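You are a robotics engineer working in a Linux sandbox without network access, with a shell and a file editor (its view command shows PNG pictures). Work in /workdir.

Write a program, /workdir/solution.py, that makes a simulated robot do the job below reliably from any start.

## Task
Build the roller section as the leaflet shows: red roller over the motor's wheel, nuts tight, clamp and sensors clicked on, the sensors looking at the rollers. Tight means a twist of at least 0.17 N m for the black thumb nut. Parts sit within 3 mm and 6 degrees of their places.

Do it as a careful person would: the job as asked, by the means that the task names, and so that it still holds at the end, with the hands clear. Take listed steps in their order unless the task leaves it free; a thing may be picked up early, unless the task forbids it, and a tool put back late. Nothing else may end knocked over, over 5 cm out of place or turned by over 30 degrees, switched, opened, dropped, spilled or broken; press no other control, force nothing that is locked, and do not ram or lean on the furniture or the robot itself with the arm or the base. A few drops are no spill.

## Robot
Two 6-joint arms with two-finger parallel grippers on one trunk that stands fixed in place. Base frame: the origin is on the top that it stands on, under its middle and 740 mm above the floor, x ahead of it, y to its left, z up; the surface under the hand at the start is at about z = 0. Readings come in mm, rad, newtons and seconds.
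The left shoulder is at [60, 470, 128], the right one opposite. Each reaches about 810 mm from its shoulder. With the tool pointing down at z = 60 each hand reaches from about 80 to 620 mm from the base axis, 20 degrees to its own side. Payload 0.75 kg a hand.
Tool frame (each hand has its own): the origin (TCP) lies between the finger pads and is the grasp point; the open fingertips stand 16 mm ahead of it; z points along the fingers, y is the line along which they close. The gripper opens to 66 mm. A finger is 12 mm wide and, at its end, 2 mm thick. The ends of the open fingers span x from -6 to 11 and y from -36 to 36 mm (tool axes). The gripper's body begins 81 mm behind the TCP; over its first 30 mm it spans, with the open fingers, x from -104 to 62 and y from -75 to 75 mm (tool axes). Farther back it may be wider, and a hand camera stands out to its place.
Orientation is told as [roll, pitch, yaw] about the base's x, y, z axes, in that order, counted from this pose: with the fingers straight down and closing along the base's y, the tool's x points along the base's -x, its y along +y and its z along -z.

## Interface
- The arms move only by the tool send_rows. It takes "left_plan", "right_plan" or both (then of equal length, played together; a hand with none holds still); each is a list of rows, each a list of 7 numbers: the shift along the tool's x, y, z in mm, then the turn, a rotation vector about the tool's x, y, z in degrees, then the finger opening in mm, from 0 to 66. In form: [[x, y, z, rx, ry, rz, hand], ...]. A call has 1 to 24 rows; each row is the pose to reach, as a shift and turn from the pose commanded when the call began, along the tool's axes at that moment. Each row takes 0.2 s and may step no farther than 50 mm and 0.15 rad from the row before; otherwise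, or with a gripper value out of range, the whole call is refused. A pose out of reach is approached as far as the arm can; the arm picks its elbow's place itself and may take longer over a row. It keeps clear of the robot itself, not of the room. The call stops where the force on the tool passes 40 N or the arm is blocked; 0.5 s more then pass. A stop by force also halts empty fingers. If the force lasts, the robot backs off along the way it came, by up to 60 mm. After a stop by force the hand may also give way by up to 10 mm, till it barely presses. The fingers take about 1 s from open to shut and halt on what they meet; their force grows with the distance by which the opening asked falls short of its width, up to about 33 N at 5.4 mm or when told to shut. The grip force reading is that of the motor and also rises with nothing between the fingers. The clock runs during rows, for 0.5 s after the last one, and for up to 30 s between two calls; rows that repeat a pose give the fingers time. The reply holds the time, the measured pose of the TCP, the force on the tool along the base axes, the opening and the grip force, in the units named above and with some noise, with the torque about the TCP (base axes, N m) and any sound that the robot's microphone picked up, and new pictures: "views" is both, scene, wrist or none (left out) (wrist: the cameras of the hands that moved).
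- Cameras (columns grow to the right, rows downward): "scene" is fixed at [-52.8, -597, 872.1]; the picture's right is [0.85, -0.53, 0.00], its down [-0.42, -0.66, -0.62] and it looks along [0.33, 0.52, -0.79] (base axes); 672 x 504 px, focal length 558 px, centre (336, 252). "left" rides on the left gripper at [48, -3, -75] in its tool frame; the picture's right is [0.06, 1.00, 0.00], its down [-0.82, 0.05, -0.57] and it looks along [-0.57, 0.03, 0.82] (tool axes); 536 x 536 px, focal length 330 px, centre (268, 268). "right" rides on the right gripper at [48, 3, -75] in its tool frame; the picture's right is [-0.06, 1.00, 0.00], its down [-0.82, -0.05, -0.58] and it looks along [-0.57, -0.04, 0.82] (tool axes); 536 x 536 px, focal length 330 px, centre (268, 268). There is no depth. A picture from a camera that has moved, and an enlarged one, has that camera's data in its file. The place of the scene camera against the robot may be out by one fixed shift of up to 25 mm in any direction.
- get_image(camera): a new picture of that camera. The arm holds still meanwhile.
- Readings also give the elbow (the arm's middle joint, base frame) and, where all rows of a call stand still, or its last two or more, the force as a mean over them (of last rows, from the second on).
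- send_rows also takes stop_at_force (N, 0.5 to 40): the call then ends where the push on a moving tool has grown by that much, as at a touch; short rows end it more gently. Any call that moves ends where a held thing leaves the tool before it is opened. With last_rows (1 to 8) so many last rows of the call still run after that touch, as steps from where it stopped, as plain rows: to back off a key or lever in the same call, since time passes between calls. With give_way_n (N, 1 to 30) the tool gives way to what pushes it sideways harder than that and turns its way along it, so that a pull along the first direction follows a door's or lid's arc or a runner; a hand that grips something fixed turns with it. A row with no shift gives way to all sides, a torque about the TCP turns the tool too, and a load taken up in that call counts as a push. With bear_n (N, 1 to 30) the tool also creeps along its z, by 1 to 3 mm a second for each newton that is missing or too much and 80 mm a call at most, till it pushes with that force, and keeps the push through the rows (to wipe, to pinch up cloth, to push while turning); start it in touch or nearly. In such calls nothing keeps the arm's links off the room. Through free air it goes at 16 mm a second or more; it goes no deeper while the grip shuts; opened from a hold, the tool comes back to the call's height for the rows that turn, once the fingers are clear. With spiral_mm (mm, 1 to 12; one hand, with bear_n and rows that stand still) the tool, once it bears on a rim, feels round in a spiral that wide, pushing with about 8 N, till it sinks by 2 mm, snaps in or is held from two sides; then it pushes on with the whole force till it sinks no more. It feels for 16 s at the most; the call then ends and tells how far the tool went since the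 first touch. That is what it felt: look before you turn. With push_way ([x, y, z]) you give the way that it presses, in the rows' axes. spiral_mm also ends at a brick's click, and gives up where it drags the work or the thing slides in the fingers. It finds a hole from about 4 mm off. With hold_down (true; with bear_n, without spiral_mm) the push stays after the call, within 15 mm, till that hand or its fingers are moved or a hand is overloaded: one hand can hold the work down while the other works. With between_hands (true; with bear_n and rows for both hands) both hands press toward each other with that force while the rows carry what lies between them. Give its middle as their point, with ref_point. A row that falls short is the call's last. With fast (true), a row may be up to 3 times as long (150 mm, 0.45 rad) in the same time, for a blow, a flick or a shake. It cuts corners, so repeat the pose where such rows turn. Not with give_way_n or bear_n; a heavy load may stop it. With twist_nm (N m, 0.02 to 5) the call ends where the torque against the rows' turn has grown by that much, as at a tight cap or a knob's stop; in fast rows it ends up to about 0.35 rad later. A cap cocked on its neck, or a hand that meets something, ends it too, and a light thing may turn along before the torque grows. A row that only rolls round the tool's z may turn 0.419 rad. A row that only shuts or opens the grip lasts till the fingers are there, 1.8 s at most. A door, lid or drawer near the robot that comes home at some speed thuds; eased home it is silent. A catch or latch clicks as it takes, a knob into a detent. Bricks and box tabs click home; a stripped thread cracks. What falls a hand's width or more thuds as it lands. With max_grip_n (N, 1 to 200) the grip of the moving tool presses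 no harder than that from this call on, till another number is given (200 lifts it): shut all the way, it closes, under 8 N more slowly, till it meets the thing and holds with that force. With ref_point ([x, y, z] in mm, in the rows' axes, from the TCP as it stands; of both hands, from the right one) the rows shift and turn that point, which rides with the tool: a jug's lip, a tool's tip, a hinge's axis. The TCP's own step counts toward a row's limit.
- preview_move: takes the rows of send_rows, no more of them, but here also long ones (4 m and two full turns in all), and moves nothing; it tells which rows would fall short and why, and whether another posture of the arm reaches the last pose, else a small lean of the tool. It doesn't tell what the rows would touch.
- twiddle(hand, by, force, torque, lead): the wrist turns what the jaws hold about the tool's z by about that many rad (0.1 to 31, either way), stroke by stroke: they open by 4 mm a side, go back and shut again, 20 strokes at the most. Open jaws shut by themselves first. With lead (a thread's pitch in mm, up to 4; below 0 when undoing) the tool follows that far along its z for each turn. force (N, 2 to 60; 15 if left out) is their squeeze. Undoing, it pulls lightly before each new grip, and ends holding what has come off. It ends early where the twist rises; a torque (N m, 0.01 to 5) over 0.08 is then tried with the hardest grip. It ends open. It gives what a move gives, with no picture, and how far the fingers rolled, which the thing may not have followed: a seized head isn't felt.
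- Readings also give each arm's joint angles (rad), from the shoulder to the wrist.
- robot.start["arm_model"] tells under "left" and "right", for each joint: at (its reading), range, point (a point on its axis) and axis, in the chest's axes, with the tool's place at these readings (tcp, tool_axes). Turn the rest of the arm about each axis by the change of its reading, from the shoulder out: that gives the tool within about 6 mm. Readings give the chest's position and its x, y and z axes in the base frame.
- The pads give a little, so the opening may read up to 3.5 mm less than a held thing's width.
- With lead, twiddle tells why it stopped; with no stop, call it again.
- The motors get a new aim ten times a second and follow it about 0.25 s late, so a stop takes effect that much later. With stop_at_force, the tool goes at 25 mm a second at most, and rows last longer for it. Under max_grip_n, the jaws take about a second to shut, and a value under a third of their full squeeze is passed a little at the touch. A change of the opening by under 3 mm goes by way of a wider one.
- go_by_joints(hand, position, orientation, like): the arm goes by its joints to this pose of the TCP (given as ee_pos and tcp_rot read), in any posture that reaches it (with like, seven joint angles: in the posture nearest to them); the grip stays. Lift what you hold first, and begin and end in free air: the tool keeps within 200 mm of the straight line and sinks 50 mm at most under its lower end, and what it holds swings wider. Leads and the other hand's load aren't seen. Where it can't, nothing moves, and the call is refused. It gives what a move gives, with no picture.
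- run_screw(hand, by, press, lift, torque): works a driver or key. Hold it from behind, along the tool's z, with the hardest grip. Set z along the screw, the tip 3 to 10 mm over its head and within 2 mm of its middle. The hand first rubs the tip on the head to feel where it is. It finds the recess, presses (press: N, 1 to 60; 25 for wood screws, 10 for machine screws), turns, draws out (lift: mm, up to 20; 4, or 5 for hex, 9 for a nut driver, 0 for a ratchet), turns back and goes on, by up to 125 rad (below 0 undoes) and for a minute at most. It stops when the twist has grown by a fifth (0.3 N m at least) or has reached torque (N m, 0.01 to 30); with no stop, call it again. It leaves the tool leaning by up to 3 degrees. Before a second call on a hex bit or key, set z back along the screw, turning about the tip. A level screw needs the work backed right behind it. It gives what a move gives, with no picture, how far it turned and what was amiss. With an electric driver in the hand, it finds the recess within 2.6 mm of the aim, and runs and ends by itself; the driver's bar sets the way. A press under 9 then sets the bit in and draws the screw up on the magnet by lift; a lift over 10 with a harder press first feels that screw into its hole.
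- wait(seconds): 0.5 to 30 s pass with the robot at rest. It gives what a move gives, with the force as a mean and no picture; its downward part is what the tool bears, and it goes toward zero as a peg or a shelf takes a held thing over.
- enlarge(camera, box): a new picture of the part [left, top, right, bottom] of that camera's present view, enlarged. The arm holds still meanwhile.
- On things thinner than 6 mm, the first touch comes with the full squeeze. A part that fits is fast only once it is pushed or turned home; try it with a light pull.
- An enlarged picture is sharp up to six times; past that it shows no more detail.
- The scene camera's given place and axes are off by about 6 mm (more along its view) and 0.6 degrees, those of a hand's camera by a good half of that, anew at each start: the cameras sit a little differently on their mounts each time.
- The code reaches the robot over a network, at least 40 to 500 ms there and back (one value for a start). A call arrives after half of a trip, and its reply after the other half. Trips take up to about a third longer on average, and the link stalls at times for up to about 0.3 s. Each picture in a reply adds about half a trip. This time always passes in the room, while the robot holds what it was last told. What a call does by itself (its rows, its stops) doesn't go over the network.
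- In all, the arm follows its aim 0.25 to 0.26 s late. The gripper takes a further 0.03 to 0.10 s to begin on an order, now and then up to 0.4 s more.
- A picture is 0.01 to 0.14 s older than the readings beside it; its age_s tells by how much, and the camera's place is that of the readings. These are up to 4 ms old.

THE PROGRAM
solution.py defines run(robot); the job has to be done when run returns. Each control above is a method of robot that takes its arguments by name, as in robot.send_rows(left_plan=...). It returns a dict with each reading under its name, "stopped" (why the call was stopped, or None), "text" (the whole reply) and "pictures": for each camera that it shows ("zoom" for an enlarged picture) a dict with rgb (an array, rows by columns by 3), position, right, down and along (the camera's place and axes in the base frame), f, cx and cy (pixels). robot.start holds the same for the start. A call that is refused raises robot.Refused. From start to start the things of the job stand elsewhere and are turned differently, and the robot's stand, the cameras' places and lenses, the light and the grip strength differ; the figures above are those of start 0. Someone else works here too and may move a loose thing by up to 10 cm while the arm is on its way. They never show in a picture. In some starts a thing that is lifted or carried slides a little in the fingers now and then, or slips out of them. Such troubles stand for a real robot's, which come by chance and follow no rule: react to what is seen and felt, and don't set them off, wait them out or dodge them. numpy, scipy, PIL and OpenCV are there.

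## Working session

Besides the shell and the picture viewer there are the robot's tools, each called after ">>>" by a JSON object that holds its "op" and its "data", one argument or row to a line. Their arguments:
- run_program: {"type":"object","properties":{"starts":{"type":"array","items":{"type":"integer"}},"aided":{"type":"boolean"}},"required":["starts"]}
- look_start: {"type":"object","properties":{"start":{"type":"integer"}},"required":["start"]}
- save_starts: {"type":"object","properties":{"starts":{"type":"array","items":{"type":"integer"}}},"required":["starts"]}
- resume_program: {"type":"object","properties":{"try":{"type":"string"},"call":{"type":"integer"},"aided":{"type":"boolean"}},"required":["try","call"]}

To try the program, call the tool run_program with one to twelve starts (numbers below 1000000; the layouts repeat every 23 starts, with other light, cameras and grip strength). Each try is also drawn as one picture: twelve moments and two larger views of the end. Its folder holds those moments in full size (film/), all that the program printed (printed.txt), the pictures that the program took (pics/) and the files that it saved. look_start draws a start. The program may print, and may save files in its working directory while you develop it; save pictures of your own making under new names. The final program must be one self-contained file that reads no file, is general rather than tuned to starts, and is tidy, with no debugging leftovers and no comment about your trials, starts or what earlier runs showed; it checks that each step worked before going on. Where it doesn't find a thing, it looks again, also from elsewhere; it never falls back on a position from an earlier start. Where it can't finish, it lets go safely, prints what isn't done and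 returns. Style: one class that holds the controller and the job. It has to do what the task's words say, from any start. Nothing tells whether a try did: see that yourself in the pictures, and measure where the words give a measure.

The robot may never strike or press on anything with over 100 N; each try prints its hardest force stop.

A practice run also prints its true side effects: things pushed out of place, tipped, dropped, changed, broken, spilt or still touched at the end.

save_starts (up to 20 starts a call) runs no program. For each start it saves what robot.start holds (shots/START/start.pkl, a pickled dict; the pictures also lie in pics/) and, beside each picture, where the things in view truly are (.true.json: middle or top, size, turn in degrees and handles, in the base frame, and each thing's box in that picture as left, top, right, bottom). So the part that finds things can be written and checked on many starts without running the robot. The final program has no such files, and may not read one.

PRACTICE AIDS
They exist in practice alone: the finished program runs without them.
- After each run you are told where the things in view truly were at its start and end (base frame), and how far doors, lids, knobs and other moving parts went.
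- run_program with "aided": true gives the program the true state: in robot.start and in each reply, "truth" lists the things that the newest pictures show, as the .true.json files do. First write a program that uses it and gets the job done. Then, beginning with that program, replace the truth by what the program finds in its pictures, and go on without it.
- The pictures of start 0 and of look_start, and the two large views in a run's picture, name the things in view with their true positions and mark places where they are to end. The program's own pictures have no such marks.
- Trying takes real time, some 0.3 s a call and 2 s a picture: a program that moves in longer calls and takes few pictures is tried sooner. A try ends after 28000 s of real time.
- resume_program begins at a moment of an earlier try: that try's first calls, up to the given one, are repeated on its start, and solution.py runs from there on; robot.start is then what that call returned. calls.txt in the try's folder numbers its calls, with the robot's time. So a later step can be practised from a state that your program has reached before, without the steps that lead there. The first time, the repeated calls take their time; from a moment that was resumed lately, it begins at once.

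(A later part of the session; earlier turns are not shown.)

```bash
cd /workdir/src; cat c2_move.py
```

```text
    # ------------------------------------------------------------ moving
    def joints_for(self, arm, T, near=None):
        """The joint readings at which the tool truly has this pose, or None."""
        chain, goal, q = arm.chain, T @ inv(arm.tool.T), near
        if near is None:
            q = np.array([0.0, 0.2, 1.3, 0.0, 1.6, 0.0])
            heading = lambda P: np.arctan2(*(P[:2, 3] - chain.point[0, :2])[::-1])
            q[0] = (heading(goal) - heading(forward(chain, q)[0])) * chain.axis[0, 2]
            now, J, _ = forward(chain, q)
            q[ROLL] = between(now, goal)[3:] @ J[3:, ROLL]
        true = backward(chain, goal, q)
        if true is None:
            return None
        if near is None:
            true[ROLL] = wrap(true[ROLL], 2 * np.pi)
        q = true - arm.wrist.errors[:6]
        return true - self.bend(arm, q) @ arm.wrist.errors

    def reaches(self, arm, T, elbow=0.6):
        """The joint readings for a pose that is well within reach, or None. The upper arm mustn't lean far back."""
        q = self.joints_for(arm, T)
        if q is not None and q[ELBOW] > elbow and q[SHOULDER] > -0.75:
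            if (q > arm.chain.limits[:, 0] + 0.1).all() and (q < arm.chain.limits[:, 1] - 0.1).all():
                return q
        return None

    def foot_gap(self, arm, q, opening):
        """How far the fingers are from the zone round the arm's foot that the robot keeps them out of."""
        roots = [(x, s * (13 + opening / 2), -36.5) for x in (-12.5, 12.5) for s in (-1, 1)]
        points = put(forward(arm.chain, q)[0], roots) - arm.foot
        return np.hypot(length(points[:, :2]), np.maximum(points[:, 2] - 55, 0)).min() - 127

    def wall_gap(self, arm, q):
        """How far the top of the upper arm, which leans back for a near pose, is from the side wall."""
        _, J, points = forward(arm.chain, q)
        top = points[SHOULDER, 1] + 300 * np.sin(q[SHOULDER]) * np.cross(J[3:, SHOULDER], UP)[1]
        return self.plate.T[1, 3] + SIDE_WALL - 30 - top

    def keep_off(self):
        return [moved(s, flat(0, self.plate.T[1, 3])) for s in ROOM] + STANDS

    def aim_for(self, arm, q, way=0.0):
        """The joint aims that hold the arm at q, or that bring it there against friction going this way."""
        return q - SAG * weight_torques(arm.chain, q) - arm.drag[:, 0] + way * (FRICTION + arm.drag[:, 1])

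    def send(self, arm, aims, **options):
        """Plays joint aims as rows."""
        poses = [arm.aim]
        for aim in aims:
            last = poses[-1]
            change = six(inv(last) @ forward(arm.chain, aim)[0])
            n = int(max(length(change[:3]) / 48, length(change[3:]) / (0.42 if "fast" in options else 0.14))) + 1
            poses += [last @ step(change * k / n) for k in range(1, n + 1)]
        for k in range(1, len(poses), 20):
            rows = [six(inv(arm.aim) @ T) * np.r_[1, 1, 1, [180 / np.pi] * 3] for T in poses[k:k + 20]]
            plan = [[float(v) for v in row] + [arm.opening] for row in rows]
            self.read(self.robot.send_rows(**{arm.side + "_plan": plan}, **options))
            arm.aim, arm.parked = poses[k:k + 20][-1], False
            if self.reply["stopped"] or "out of reach" in self.reply["text"]:
                arm.aim = self.tool_reading(self.reply, arm.side)
                raise RuntimeError(f"the {arm.side} arm didn't get there: {self.reply['stopped'] or 'out of reach'}")

    def jump(self, arm, q):
        """Goes to these joint readings by the robot's own path, which also makes the commanded pose known."""
        T = forward(arm.chain, self.aim_for(arm, q))[0]
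        angles = Rotation.from_matrix(T[:3, :3] @ TOOL_DOWN).as_euler("xyz")
        self.read(self.robot.go_by_joints(hand=arm.side, position=T[:3, 3].tolist(), orientation=angles.tolist(),
                                          like=np.insert(q, 2, 0.0).tolist()))
        arm.aim = self.tool_reading(self.reply, arm.side) if self.reply["stopped"] else T

    def start_afresh(self, arm, lift):
        """Lifts the tool, makes sure of its commanded pose and forgets what was learned about the friction."""
        with contextlib.suppress(RuntimeError):
            self.move(arm, raised(self.where(arm.tool), lift), pace=10, free=False)
        arm.drag, arm.drag_cov = np.zeros((6, 2)), DRAG_COV.copy()
        self.jump(arm, arm.q)

    def drive(self, arm, path, free=True):
        """Leads the joints along a path and leaves them in the middle of their friction. In free air it learns it."""
        aims, way, last, begin = [], np.zeros(6), arm.q, arm.q
        for q in path:
            moves = np.abs(q - last) > 3e-4
            way, last = np.where(moves, np.sign(q - last), way), np.where(moves, q, last)
            aims.append(self.aim_for(arm, q, way))
        self.send(arm, aims + [aims[-1]] * 2 + [self.aim_for(arm, path[-1])])
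        for j in np.flatnonzero(way * free):
            slope, cov = np.array([1.0, -way[j]]), arm.drag_cov[j]
            noise = SCATTER[j] * (1 if abs(path[-1][j] - begin[j]) < 0.03 else 2)
            gain = cov @ slope / (slope @ cov @ slope + noise ** 2)
            arm.drag[j] += gain * np.clip(arm.q[j] - path[-1][j], -FRICTION[j] - noise, FRICTION[j] + noise)
            arm.drag[j, 1] = np.clip(arm.drag[j, 1], -0.6 * FRICTION[j], FRICTION[j])
            cov -= np.outer(gain, slope @ cov)

    def line(self, arm, q, A, B, pace):
        """Joint readings along the straight line from pose A, at q, to pose B, as near as reach and wall allow."""
        inward = unit((arm.chain.point[0] - B[:3, 3]) * (1, 1, 0))
        ends = (self.joints_for(arm, pose(inward * short) @ B) for short in range(0, 80, 8))
        end = next((end for end in ends if end is not None and end[ELBOW] > 0.35), None)
        if end is None:
            raise RuntimeError(f"the {arm.side} arm can't reach there")
        turn = max(np.abs(end - q).max(), length(between(A, B)[3:]))
        n = int(1.3 * max(length(B[:3, 3] - A[:3, 3]) / pace, turn / 0.13)) + 2
        path, first, last = [], *(forward(arm.chain, at)[0] for at in (q, end))
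        for t in np.arange(1, n + 1) / n:
            t -= 0.05 * np.sin(2 * np.pi * t)
            near = q + t * (end - q)
            T = pose(first[:3, 3] + t * (last[:3, 3] - first[:3, 3]), forward(arm.chain, near)[0][:3, :3])
            outward = unit((T[:3, 3] - arm.foot) * (1, 1, 0))
            tries = (backward(arm.chain, pose(outward * wide) @ T, near) for wide in range(0, 150, 3))
            path.append(next((at for at in tries if at is not None and self.wall_gap(arm, at) > 0), near))
        return path

    def move(self, arm, *goals, pace=35.0, free=True):
        """Takes the tool through these poses along straight lines."""
        path, A = [arm.q], self.where(arm.tool)
        for B in goals:
            path += self.line(arm, path[-1], A, B, pace)
            A = B
        self.drive(arm, path[1:], free)

    def servo(self, arm, goal, points=((0, 0, 0),), tolerance=0.4, gap=0.0):
        """Lines these points of the tool up with where they are at the goal, which a dip by the gap then reaches.

        Small moves scatter, so it uses few joints and goes on till one comes out well.
        """
        arms = np.asarray(points, float) @ goal[:3, :3].T
        rows = [np.c_[np.eye(3), -skew(r)] / [[tolerance], [tolerance], [1.5]] / np.sqrt(len(arms)) for r in arms]
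        rows = np.vstack(rows + [np.c_[np.zeros((3, 3)), np.eye(3) / np.radians(1.5)]])
        for count in range(20):
            J = forward(arm.chain, arm.q)[1]
            swing, height = J[:, SHOULDER] / J[2, SHOULDER], np.eye(6)[2]
            W = np.vstack([rows - np.outer(rows @ swing, height), height / 1.8])
            miss = W @ (between(self.where(arm.tool), goal) + gap * swing)
            if length(miss) < 1 + 0.04 * count + 0.2 * max(0, count - 12):
                return
            options = []
            for chosen in list(itertools.product((False, True), repeat=6))[1:]:
                j, change = np.flatnonzero(chosen), np.zeros(6)
                A = W @ J[:, j]
                change[j] = np.linalg.lstsq(A, miss, rcond=None)[0]
                options.append((length(A @ change[j] - miss) ** 2 + 0.5 * ((A * SCATTER[j]) ** 2).sum(), change))
            self.drive(arm, [arm.q + min(options, key=lambda option: option[0])[1]])
        raise RuntimeError(f"the {arm.side} arm doesn't settle")

    def dip(self, arm, depth):
        """Lowers the tool by the shoulder alone, so that the other joints stay where they are."""
        change = -depth / forward(arm.chain, arm.q)[1][2, SHOULDER] * np.eye(6)[SHOULDER]
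        self.drive(arm, [arm.q + change * t for t in (0.5, 1.0)], free=depth < 0)

    def bearing(self, arm, force):
        """The joint aims at which the tool, where it stands, pushes straight down with this force (N)."""
        lead = -force * forward(arm.chain, arm.q)[1][2] * 1e-3 / STIFFNESS
        return self.aim_for(arm, arm.q, np.clip(lead / FRICTION, -1, 1) * (np.arange(6) < 3)) + lead

    def press(self, arm, force):
        """Pushes down, then eases off to a light touch, slowly enough that the hand doesn't spring up."""
        self.send(arm, [self.bearing(arm, force * t) for t in (0.2, 0.4, 0.6, 0.8, 1, 1, 1)])
        self.send(arm, [self.bearing(arm, light) for light in np.linspace(force, 2, 7)[1:]])

    def roll(self, arm, angle, force=0.0):
        """Turns the upright tool clockwise, pushing down with this force. Returns the twist (N m) that it meets."""
        way = -np.sign(forward(arm.chain, arm.q)[1][5, ROLL])
        aim = self.bearing(arm, force) + way * angle * np.eye(6)[ROLL]
        self.send(arm, [aim] * 2, fast=True)
        return way * (aim - self.aim_for(arm, arm.q))[ROLL] * STIFFNESS[ROLL]

    def set_fingers(self, arm, opening):
        arm.opening = float(opening)
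        self.read(self.robot.send_rows(**{arm.side + "_plan": [[0, 0, 0, 0, 0, 0, arm.opening]]}))

    def relief(self):
        """The height of the known things on a 5 mm grid, widened by a margin."""
        things = [node for node in self.things() if all(node is not arm.held for arm in self.arms)]
        solids = [put(T, s.corners) for node in things for T in [self.where(node)] for s in node.kind.model.solids]
        solids.sort(key=lambda corners: corners[:, 2].max())
        heights = draw(np.zeros((300, 180), np.float32), [c[:, :2] / 5 + (10, 150) for c in solids],
                       [float(c[:, 2].max()) for c in solids])
        return cv2.dilate(heights, cv2.getStructuringElement(cv2.MORPH_ELLIPSE, (9, 9)))

    def headroom(self, arm, A, B):
        """The height at which the tool, with what it holds, clears everything between two poses."""
        points = np.array([(x, s * (max(arm.width, arm.opening) / 2 + y), z)
                           for s in (-1, 0, 1) for x, y, z in ((3, 2, 16), (-12, 14, -15), (15, 14, -15))])
        if arm.held:
            points = np.vstack([points, put(arm.held.T, arm.held.kind.model.rows[::20, :3])])
        relief, need = self.relief(), 0.0
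        q = self.joints_for(arm, A)
        poses = [A, B] + [forward(arm.chain, at)[0] for at in self.line(arm, arm.q if q is None else q, A, B, 20)]
        for T in poses:
            P = put(T, points)
            column, row = np.clip(P[:, :2] / 5 + (10, 150), 0, (179, 299)).astype(int).T
            floor = np.maximum(relief[row, column], 25 if arm.held else 60)
            need = max(need, (floor - P[:, 2]).max() + T[2, 3] + 16)
        return need

    def route(self, arm, goal):
        """Poses that lead up as far as needed, across, and down to the goal, keeping wide of the leaflet and the foot."""
        way = [self.where(arm.tool), goal]
        if length(way[0][:2, 3] - goal[:2, 3]) > 80:
            for T in way[:]:
                out = (T[:3, 3] - arm.foot) * (1, 1, 0)
                if T[0, 3] > 500 or length(out) < 190:
                    way.insert(-1, pose((440 - T[0, 3], 0, 0) if T[0, 3] > 500 else unit(out) * 215 - out) @ T)
        height = max(self.headroom(arm, A, B) for A, B in zip(way, way[1:]))
        high = [raised(T, max(0, height - T[2, 3])) for T in way]
        return high[int(way[0][2, 3] > height - 3):-1] + high[-1:] * int(goal[2, 3] < height - 3) + [goal]

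    def travel(self, arm, goal):
        """Takes an arm to the goal, with the other one out of its way."""
        for other in self.arms:
            if other is not arm:
                self.park(other)
        self.move(arm, *self.route(arm, goal))

    def park(self, arm):
        if not arm.parked:
            goal = flat(290, 400 * arm.sign, 190, -20 * arm.sign) @ pose(turn=TOOL_DOWN)
            self.move(arm, *self.route(arm, goal))
            arm.parked = True

    def view(self, arm, at, distance, yaw=0.0, pitches=(10, 0, -10, -20, -30), lean=0.0):
        """Takes the camera to where it has this point in the clear part of its picture; False if it can't."""
        ray = arm.camera.T[:3, :3] @ unit(np.array([0, -0.33, 1.0]))
        for pitch in pitches:
            R = (turned(z=yaw) @ turned(lean, pitch))[:3, :3] @ TOOL_DOWN
            T = pose(at - R @ (arm.camera.T[:3, 3] + distance * ray), R)
            q, hand = self.reaches(arm, T), put(T, hand_points(WIDE))
            room = min(clearance(self.keep_off(), hand).min(), hand[:, 2].min())
            if q is not None and min(room, self.foot_gap(arm, q, WIDE), self.wall_gap(arm, q)) > 15:
                arm.opening = WIDE
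                self.travel(arm, T)
                return True
        return False
```

```bash
cd /workdir/src; cat c3_find.py
```

```text
    # ------------------------------------------------------------ finding things
    def see_fingers(self, arm, picture):
        """The fingers' edges tell where the camera sits on the hand."""
        return self.observe(arm, picture, arm.tool, 0.65)

    def find_plate(self):
        arm = self.arms[0]
        for at in ((300, 30, 0), (300, 130, 0), (300, -40, 0), (200, 30, 0), (400, 100, 0)):
            if not self.view(arm, np.array(at, float), 330, -10):
                continue
            picture = self.look(arm)
            for T in spot(picture, self.where(arm.camera), self.scene(arm), PLATE)[:3]:
                self.restart(self.plate, None, T, spread((60, 60, 0.1), (0.02, 0.02, 10)))
                if self.observe(arm, picture, self.plate, 0.75, spread(8, 3)):
                    self.plate.known = True
                    return
        raise RuntimeError("the plate wasn't found")

    def calibrate(self, arm):
        """Looks at the plate from several sides, which shows the arm's errors."""
        good = 0
        for along, distance, yaw, pitch, lean in ((40, 300, 10, 0, 0), (90, 210, 25, -5, -15), (110, 190, 0, 15, 10),
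                                                  (60, 200, 90, 0, 0), (80, 230, 120, -20, 0), (90, 190, -60, 0, 0),
                                                  (130, 170, -90, 0, 15), (20, 170, 10, 0, -15)):
            at = put(self.where(self.plate), (-arm.sign * along, 0, 0))
            if self.view(arm, at, distance, -arm.sign * yaw, (pitch, pitch - 10, pitch + 10), arm.sign * lean):
                picture = self.look(arm)
                if good in (0, 4):
                    self.see_fingers(arm, picture)
                good += self.observe(arm, picture, self.plate, 0.7)
        if good < 4:
            raise RuntimeError(f"the {arm.side} camera doesn't make out the plate")

    def lay(self, part, T):
        """Takes a part to lie loose at about this pose. One that has gone astray may lie on something, and askew."""
        along = np.hypot(4 + 6 * part.astray, np.ptp(part.kind.model.corners, axis=0)[:2] / 20)
        up, turn = (4, (5, 5, 12)) if part.astray else (0.3 + np.ptp(part.kind.rests) / 3, (0.2, 0.2, 5))
        self.restart(part, None, T, spread((*along, up), turn))
        part.known = True

    def in_sight(self, arm, picture, part):
        T = self.relative(part, arm.camera)[0]
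        return in_sight(picture, part.kind.model, T, self.scene(arm, part))

    def taken(self, kind, T):
        """Whether a part of this kind at this pose would be where a known one is."""
        points = put(T, kind.model.rows[::10, :3])
        return any((clearance(part.kind.model.solids, put(inv(self.where(part)), points)) < 3).mean() > 0.25
                   for part in self.parts if part.known)

    def over_plate(self, T):
        x, y, z = put(inv(self.plate.T), T[:3, 3])
        return abs(x) < 185 and -60 < y < 80 and z > -5

    def hunches(self, part):
        """Where a part may lie that its colour doesn't give away: on the tray, or on the plate where it was lost."""
        guesses = []
        if part.name == "steel roller":
            guesses += [flat(*red.T[:2, 3], ON_TRAY, yaw_of(red.T)) @ T for red in self.loose("red roller") for T in CRADLES]
        if part.astray:
            below = flat(*part.T[:2, 3], PLATE_TOP + part.kind.rests[-1], yaw_of(part.T))
            around = [flat(x, y) @ below for x in range(-40, 41, 20) for y in range(-40, 41, 20)]
            guesses += [T for T in [part.T] + around if self.over_plate(T)]
        return guesses

    def try_out(self, arm, picture, part, T):
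        """How well a picture bears out that a part lies at about this pose, and the pose that fits best."""
        trial = Bag(**vars(part))
        self.lay(trial, T)
        if self.taken(part.kind, T) or self.in_sight(arm, picture, trial) < 0.75:
            return 0.0, T
        found = self.measure(arm, picture, trial)
        seen = self.where(arm.camera) @ found.T
        return found.support * (found.count > 8), seen if part.astray else flat(*seen[:2, 3], T[2, 3], yaw_of(seen))

    def notice(self, arm, picture, names):
        """Adds the parts of these kinds that a picture shows and that aren't known yet."""
        for name in names:
            missing = [part for part in self.parts if part.name == name and not part.known]
            missing.sort(key=lambda part: part.astray)
            if missing:
                guesses = spot(picture, self.where(arm.camera), self.scene(arm), KINDS[name]) + self.hunches(missing[-1])
                fits = [self.try_out(arm, picture, missing[-1], T) for T in guesses]
                for support, T in sorted(fits, key=lambda found: -found[0]):
                    if missing and support > 0.62 and not self.taken(KINDS[name], T):
                        self.lay(missing.pop(), T)

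    def review(self, arm, picture):
        """Forgets the loose parts that a picture should show from near by but doesn't, and looks for them."""
        for part in self.loose():
            if self.relative(part, arm.camera)[0][2, 3] < 230 and self.in_sight(arm, picture, part) > 0.75:
                self.lay(part, part.T)
                part.known = self.observe(arm, picture, part, 0.48)
        self.notice(arm, picture, KINDS)

    def face(self, arm, picture, part):
        """Of the two ways round that a part may lie, takes the one that the picture bears out better."""
        lies, supports = [part.T, part.T @ turned(z=180)], []
        for T in lies:
            self.lay(part, T)
            supports.append(self.measure(arm, picture, part).support)
        self.lay(part, lies[np.argmax(supports)])

    def search(self, names, places):
        """Looks at one place after the other, until all parts of these kinds are known."""
        for x, y, yaw in places:
            if all(part.known for part in self.parts if part.name in names):
                break
            arm = self.arms[int(y < 0)]
            if self.view(arm, np.array([x, y, 0.0]), 320, -arm.sign * yaw):
                picture = self.look(arm)
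                self.observe(arm, picture, self.plate, 0.75)
                self.notice(arm, picture, names)

    def survey(self):
        for sign in (-1, 1):
            self.search(KINDS, [(x, sign * y, yaw) for x, y, yaw in PLACES[:4]])
        self.search(KINDS, [(x, sign * y, yaw) for sign in (1, -1) for x, y, yaw in PLACES[4:]])
```

```bash
cd /workdir/src; cat c4_job.py
```

```text
    # ------------------------------------------------------------ choosing a way
    def obstacles(self, near, but, radius=160):
        """The solids that a hand at this point has to keep off."""
        placed = [(node.kind.model, self.where(node)) for node in self.things() if node is not but]
        solids = [moved(s, T) for model, T in placed if length(T[:2, 3] - near[:2]) < radius + 200 for s in model.solids]
        solids += self.keep_off()
        return [s for s in solids if length(np.clip(near, s.corners.min(0), s.corners.max(0))[:2] - near[:2]) < radius]

    def strain(self, arm, T, kind, width):
        """How awkward it is for an arm to have the tool at this pose, and above it; infinite if it can't be."""
        tilt = np.degrees(np.arccos(np.clip(-T[2, 2], -1, 1)))
        high = raised(T, max(45, 75 + np.ptp(kind.model.corners[:, 2]) - T[2, 3]))
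        if tilt > 37 or length(put(high, (0, 0, -200)) - arm.chain.point[SHOULDER]) > 640:
            return np.inf
        q = self.reaches(arm, T)
        above = None if q is None else self.reaches(arm, high, 0.4)
        if above is None:
            return np.inf
        gaps = (self.foot_gap(arm, q, width + PLAY), self.wall_gap(arm, 0.6 * q + 0.4 * above),
                clearance(self.keep_off(), put(high, hand_points(WIDE))).min())
        failed = [between(T, F) for side, F in self.mishaps if side == arm.side]
        failed = sum(4 * np.exp(-(length(off[3:]) / 0.3) ** 2) for off in failed if length(off[:2]) < 45)
        return tilt / 20 + 0.2 * q[ROLL] ** 2 + 8 * max(0, 1.25 - q[ELBOW]) ** 2 + sum(map(cramp, gaps)) + failed

    def effort(self, arm, T, kind, width, obstacles, asides=(0,)):
        """The strain of a pose together with its lack of room, for the best of these shifts of the open fingers."""
        strain, options = self.strain(arm, T, kind, width), [(np.inf, 0)]
        for aside in asides if strain < np.inf else ():
            room = clearance(obstacles, put(T, hand_points(width + PLAY) + (0, aside, 0))).min()
            options.append((strain + cramp(1.6 * room) + abs(aside) / 3, aside))
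            if room > 3:
                break
        return min(options)

    def takes(self, parts):
        """The ways to grip these loose parts."""
        found = []
        for part in parts:
            kind, obstacles, efforts = part.kind, self.obstacles(part.T[:3, 3], part), {}
            for arm, grasp, turn in itertools.product(self.arms, kind.grasps, kind.turns):
                T = part.T @ turn @ grasp.T
                if abs((turn @ grasp.T)[2, 1]) > 0.01:
                    continue
                key = (arm.side, grasp.width, *T.round(2).ravel())
                if key not in efforts:
                    efforts[key] = self.effort(arm, T, kind, grasp.width, obstacles, kind.asides)
                cost, aside = efforts[key]
                if cost < np.inf:
                    found.append(Bag(cost=cost, arm=arm, part=part, turn=turn, grasp=grasp, aside=aside))
        return found

    def best_way(self, takes, seat):
        """Of these ways to grip, the best one for taking the part on to a seat, or None."""
        efforts, best = {}, None
        obstacles = takes and self.obstacles(seat[:3, 3], takes[0].part)
        for take in sorted(takes, key=lambda take: take.cost):
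            if best and take.cost > best.cost:
                break
            key, grasp = (take.arm.side, id(take.grasp)), take.grasp
            if key not in efforts:
                efforts[key] = self.effort(take.arm, seat @ grasp.T, take.part.kind, grasp.width, obstacles)[0]
            if take.cost + efforts[key] < (best.cost if best else np.inf):
                best = Bag(**vars(take) | dict(cost=take.cost + efforts[key], spot=None))
        return best

    def free_spots(self, part):
        """For each place in front of the plate, the roomiest first: the poses in which a part can lie there."""
        kind, size = part.kind, length(part.kind.model.corners[:, :2]).max()
        obstacles = self.obstacles(np.array([165.0, 0, 0]), part, 300)
        places = np.array([(x, y, 8.0) for y in (0, 30, -30, 60, -60) for x in (165, 135, 195)])
        for x, y, _ in places[np.argsort(-np.minimum(35, clearance(obstacles, places) - size), kind="stable")]:
            spots = [flat(x, y, kind.rests[-1], yaw) for yaw in range(-90, -90 + kind.period, 30)]
            yield [T for T in spots if clearance(obstacles, put(T, kind.model.rows[::10, :3])).min() > 10]

    def relays(self, takes, seat):
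        """Ways to put a part down in front of the plate, where a hand can take it on to its seat."""
        found = []
        for spots in self.free_spots(takes[0].part):
            for spot in spots:
                way = self.best_way(takes, spot)
                onward = way and self.best_way(self.takes([Bag(kind=way.part.kind, T=spot)]), seat)
                if onward:
                    way.cost, way.spot = way.cost + onward.cost + 4, spot
                    found.append(way)
            if found:
                break
        return found

    def choose(self, parts, seat):
        takes = self.takes(parts)
        ways = [way for way in [self.best_way(takes, seat)] if way]
        if takes and (not ways or ways[0].cost > 8):
            ways += self.relays(takes, seat)
        if not ways:
            raise RuntimeError(f"the {parts[0].name} is out of reach")
        return min(ways, key=lambda way: way.cost)

    # ------------------------------------------------------------ handling parts
    def pick(self, way):
        """Grips a loose part and lifts it a little. False if it no longer lies where it was seen."""
        arm, part, grasp = way.arm, way.part, way.grasp
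        kind, seen = part.kind, part.T @ way.turn
        self.lay(part, seen)
        goal = lambda height: raised(self.where(part) @ grasp.T @ pose((0, way.aside, 0)), height)
        top = put(seen, kind.model.corners)[:, 2].max() - put(goal(0), FINGERTIP)[2]
        arm.opening = WIDE
        self.travel(arm, goal(top + 35))
        picture = self.look(arm)
        if kind.period == 360:
            self.face(arm, picture, part)
        self.review(arm, picture)
        part.known = part.known and self.observe(arm, picture, part, 0.5)
        if not part.known or (np.abs(between(seen, part.T)) > (20, 20, 20, 0.3, 0.3, 0.3)).any():
            return False
        arm.opening = min(WIDE, grasp.width + PLAY)
        for height in (top + 5, 0):
            self.move(arm, goal(height), pace=15)
            if not self.observe(arm, self.look(arm), part, 0.45):
                self.move(arm, goal(top + 35), pace=15)
                return False
        self.servo(arm, goal(0), tolerance=0.7)
        arm.held, arm.grasp = part, grasp
        if not (part.astray or self.over_plate(part.T)):
            part.homes.append(part.T)
        self.set_fingers(arm, 0)
        if not self.grips(arm):
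            raise RuntimeError(f"the {part.name} isn't gripped as it should be")
        tool = self.where(arm.tool)
        part.T = pose(tool[:3, 1] * (tool[:3, 1] @ (tool - part.T)[:3, 3])) @ part.T
        self.loosen(part, level_spread(part.T, (1.2, 1.2, 0.1), (0.3, 0.3, 2)))
        self.observe(arm, self.look(arm), part, 0.4)
        self.attach(part, arm.tool)
        part.astray = False
        self.loosen(part, self.in_fingers(part, GRIP))
        for T in self.way_out(arm, self.where(part)):
            self.move(arm, T, pace=10)
        return True

    def way_out(self, arm, T):
        """Tool poses that draw the held part, lying at T, out from under the edge of the arm's foot."""
        tool = T @ inv(arm.held.T)
        near = length(put(T, arm.held.kind.model.corners)[:, :2] - arm.foot[:2]).min()
        along = unit(tool[:3, 0] * (1, 1, 0))
        out = along * np.sign(along @ (tool[:3, 3] - arm.foot)) * min(30, 145 - near)
        return [raised(tool, 8), pose(out) @ raised(tool, 9)] if near < 140 else []

    def grips(self, arm):
        return arm.opening == 0 and -4.5 < arm.width - arm.grasp.width < 2.5

    @staticmethod
    def in_fingers(part, cov):
        """A covariance that is told in the tool's axes, in those of the held part."""
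        carry = adjoint(inv(part.T))
        return carry @ cov @ carry.T

    def track(self, arm, picture):
        """Measures how the held part sits in the fingers; a long slide takes more than one round."""
        return any(self.follow(arm, picture, arm.held, self.in_fingers(arm.held, SLIP)) > least for least in (0.6, 0.5, 0.42))

    def sight(self, arm, guides):
        """Looks at the held part and at what it goes onto."""
        picture = self.look(arm)
        if not any([self.observe(arm, picture, node) for node in [self.plate] + guides]):
            raise RuntimeError("the plate can't be made out")
        if not self.track(arm, picture):
            raise RuntimeError(f"the {arm.held.name} can't be made out in the fingers")

    def seat_pose(self, kind, seat, guides):
        """Where a seat is in the base frame, given how the frames that carry it have come to sit."""
        pegs = put(seat, kind.pegs)
        if guides:
            nearest = [min(guides, key=lambda frame: abs(frame.seat[1, 3] - peg[1])) for peg in pegs]
            shifts = np.array([put(frame.T @ inv(frame.seat), peg) - peg for frame, peg in zip(nearest, pegs)])
            span = pegs[1] - pegs[0]
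            yaw = np.degrees(np.cross(span, shifts[1] - shifts[0])[2] / (span @ span))
            seat = seat @ flat(*shifts.mean(0)[:2], 0, yaw)
        return self.where(self.plate) @ seat

    def insert(self, arm, seat, guides):
        """Lines the held part up over its seat and dips it, here and there if need be, till it goes in."""
        part, kind = arm.held, arm.held.kind
        aside = 4 * np.sign(seat[1, 3]) * ("frame" in part.name)
        goal = lambda height, y=0.0: self.seat_pose(kind, seat, guides) @ pose((0, y, height)) @ inv(part.T)
        heights = lambda: put(inv(self.seat_pose(kind, seat, guides)) @ self.where(part), kind.pegs)[:, 2]
        self.travel(arm, goal(kind.rim + 26, aside))
        self.sight(arm, guides)
        if self.has_slid(arm):
            raise RuntimeError(f"the {part.name} has slid too far in the fingers")
        self.move(arm, goal(kind.rim + GAP + 2, aside), pace=12)
        for nudge in NUDGES:
            for _ in range(2):
                for _ in range(4):
                    if heights().min() < kind.rim + 1.5:
                        self.dip(arm, heights().min() - kind.rim - GAP - 0.5)
                self.sight(arm, guides)
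                target = flat(*goal(0)[:2, :2] @ nudge) @ goal(kind.rim)
                far = length(between(self.where(arm.tool), target)[:2]) > 2
                self.servo(arm, target, put(part.T, kind.pegs), 0.35, GAP)
                if not far:
                    break
            for _ in range(2):
                if heights().mean() > kind.rim - 3:
                    self.dip(arm, heights().mean() - kind.rim + 4.5)
            self.touched(arm)
            self.sight(arm, guides)
            if heights().max() < kind.rim - 1.7:
                if part.name == "nut" or self.push_home(arm, goal(0), guides, heights):
                    return
                self.move(arm, goal(kind.rim + GAP + 1), pace=5, free=False)
            self.touched(arm)
        raise RuntimeError(f"the {part.name} doesn't go onto its seat")

    def has_slid(self, arm):
        """Whether the held part sits so far off its grasp that it had better be gripped anew."""
        off = six(inv(arm.held.T @ arm.grasp.T))
        return length(off[:3]) > 6 or length(off[3:]) > np.radians(5 if arm.held.name == "nut" else 12)

    def touched(self, arm):
        """A touch may have bent the arm and shifted the held part a little."""
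        self.loosen(arm.tool, SLACK / 4)
        self.loosen(arm.held, self.in_fingers(arm.held, SLIP / 400))

    def push_home(self, arm, goal, guides, heights):
        """Lowers a part that has entered its seat and presses it. True if it is down and, where it should, has clicked."""
        self.clicked = False
        self.move(arm, goal, pace=5, free=False)
        for force in (18, 28) if arm.held.kind.click else (6,):
            self.press(arm, force)
            if self.clicked:
                break
        self.touched(arm)
        self.sight(arm, guides)
        return self.clicked if arm.held.kind.click else heights().max() < 2.2

    def tighten(self, arm, nut):
        """Runs a nut down its stud, stroke by stroke as the frame leaves room, till it keeps taking the twist.

        Friction can feel like tightness, so an early resistance has to last longer.
        """
        start = self.where(self.plate) @ nut.seat @ flat(0, 0, 0.5, np.degrees(STROKE / 2)) @ arm.grasp.T
        arm.opening, twists = arm.grasp.width + 8, []
        self.travel(arm, start)
        while len(twists) < 45:
            if length(between(start, self.where(arm.tool))[:3] * (1, 1, 0.7)) > 1.3:
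                self.move(arm, start)
            self.set_fingers(arm, 0)
            if not self.grips(arm):
                self.lose(nut)
                raise RuntimeError("the nut has come off")
            twist = self.roll(arm, 0.09)
            twists.append(twist if twist > 1.3 * TIGHT else max(twist, self.roll(arm, STROKE - 0.09, 2)))
            if len(twists) > 5 and min(twists[-3 if len(twists) > 22 else -6:]) > TIGHT:
                return self.release(arm)
            self.set_fingers(arm, arm.grasp.width + 8)
            self.roll(arm, between(start, self.where(arm.tool))[5])
        raise RuntimeError("the nut doesn't get tight")

    def release(self, arm):
        """Opens the fingers and lifts them clear of the part."""
        arm.held = None
        self.set_fingers(arm, min(WIDE, arm.grasp.width + PLAY - 2))
        self.move(arm, raised(self.where(arm.tool), 30), pace=10)

    def set_down(self, arm, spot):
        """Puts the held part on the table."""
        part = arm.held
        goal = lambda height: raised(spot, height) @ inv(part.T)
        self.travel(arm, raised((self.way_out(arm, spot) or [goal(9)])[-1], 16))
        self.track(arm, self.look(arm))
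        self.move(arm, *self.way_out(arm, spot)[::-1], goal(-1), pace=5, free=False)
        self.lay(part, flat(*self.where(part)[:2, 3], spot[2, 3], yaw_of(self.where(part))))
        self.release(arm)

    def lose(self, part, seen=False):
        """A part isn't where it should be; if it wasn't seen either, it has to be looked for."""
        self.attach(part, None)
        part.seat, part.astray, part.known = None, True, seen

    def inspect(self, arm, part):
        """Checks that a part sits in its place, if in doubt from more sides."""
        corners = part.kind.model.corners * ((0, 0, 1) if part.name == "nut" else 1)
        levers = length(np.cross(part.kind.model.corners[:, None], np.eye(3))).max(0)
        play = spread(0.6, np.degrees(0.5 / levers) + (0, 0, 10 * (part.name == "nut")))
        at, yaw = put(self.plate.T, part.seat[:3, 3]), yaw_of(self.where(arm.tool) @ pose(turn=TOOL_DOWN))
        arm.opening = WIDE
        self.move(arm, raised(self.where(arm.tool), 25))
        for swing in (None, 45, -45):
            if swing is None or self.view(arm, at, 190, wrap(yaw, 180) + swing):
                picture = self.look(arm)
                self.observe(arm, picture, self.plate)
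                self.restart(part, self.plate, part.seat, play)
                seen = self.follow(arm, picture, part, 25 * play) > 0.5
                if seen and np.abs(put(part.T, corners) - put(part.seat, corners)).max() < 2.2:
                    return
        if part.name != "nut" or not seen:
            self.lose(part, seen)
        raise RuntimeError(f"the {part.name} doesn't sit right")

    def fetch(self, name, seat):
        """Gets a part of this kind into a hand that can take it to the seat, if need be by way of the table."""
        for _ in range(8):
            for part in self.parts:
                if part.name == name and not part.known and part.T[0, 3]:
                    self.search([name], [(*part.T[:2, 3], yaw) for yaw in (0, 60)])
            if not self.loose(name):
                self.search([name], [(x, sign * y, yaw) for sign in (-1, 1) for x, y, yaw in PLACES])
            if not self.loose(name):
                raise RuntimeError(f"no {name} is found")
            way = self.choose([part for part in self.loose(name) if self.over_plate(part.T)] or self.loose(name), seat)
            if self.pick(way):
                if way.spot is None:
                    return way.arm
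                self.set_down(way.arm, way.spot)
        raise RuntimeError(f"the {name} can't be picked up")

    def place(self, name, seat, guides):
        """Puts a part of this kind on its seat and lets go of it."""
        arm = self.fetch(name, self.seat_pose(KINDS[name], seat, guides))
        part = arm.held
        self.insert(arm, seat, guides)
        if name == "nut":
            self.press(arm, 4)
            self.roll(arm, STROKE / 2, 2)
        self.attach(part, self.plate)
        part.seat, part.arm = seat, arm
        self.release(arm)
        if part.kind.click and not self.clicked:
            self.lose(part, True)
            raise RuntimeError(f"the {name} has come loose")
        return part

    def mount(self, name, seat, carriers):
        """One step of the leaflet, or what is left of it after a failure."""
        part = next((part for part in self.parts if part.seat is seat), None)
        part = part or self.place(name, seat, [part for part in self.parts if part.name in carriers])
        if name == "nut":
            self.tighten(part.arm, part)
        self.inspect(part.arm, part)
        self.mishaps = []

    def recover(self):
        """After a failure: notes the pose, and puts down what a hand still holds or notes where it has lost it."""
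        for arm in self.arms:
            part = arm.held
            if part and not (self.grips(arm) and part.parent is arm.tool):
                self.lose(part)
                arm.held = None
            if arm.opening == 0 and not arm.held:
                self.release(arm)
            if not arm.parked:
                self.mishaps.append((arm.side, self.where(arm.tool)))
                self.start_afresh(arm, 25)
            if arm.held:
                spots = [T for spots in itertools.islice(self.free_spots(part), 4) for T in spots] + part.homes
                self.set_down(arm, min(spots, key=lambda T: self.effort(
                    arm, T @ inv(part.T), part.kind, arm.grasp.width, self.obstacles(T[:3, 3], part))))

    def attempt(self, action, *arguments):
        """Tries something until it works, tidying up after each failure."""
        for count in range(TRIES):
            try:
                if count:
                    self.recover()
                return action(*arguments)
            except (RuntimeError, self.robot.Refused) as trouble:
                if count == TRIES - 1:
                    raise RuntimeError(trouble) from None

    def prepare(self):
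        for arm in self.arms:
            self.see_fingers(arm, as_picture(self.robot.start["pictures"][arm.side]))
            self.jump(arm, self.joints_for(arm, raised(self.where(arm.tool), 5)))

    def withdraw(self):
        for arm in self.arms:
            self.park(arm)

    def build(self):
        try:
            self.prepare()
            self.attempt(self.find_plate)
            for arm in self.arms:
                self.attempt(self.calibrate, arm)
            self.attempt(self.survey)
            for name, seat, carriers in STEPS:
                self.attempt(self.mount, name, seat, carriers)
                self.done += 1
            print("The roller section is built.")
        except RuntimeError as trouble:
            print(f"Stopped, as {trouble}. Not mounted:", ", ".join(name for name, _, _ in STEPS[self.done:]))
            with contextlib.suppress(RuntimeError):
                self.attempt(self.recover)
        with contextlib.suppress(RuntimeError):
            self.attempt(self.withdraw)


def run(robot):
    RollerSection(robot).build()
```

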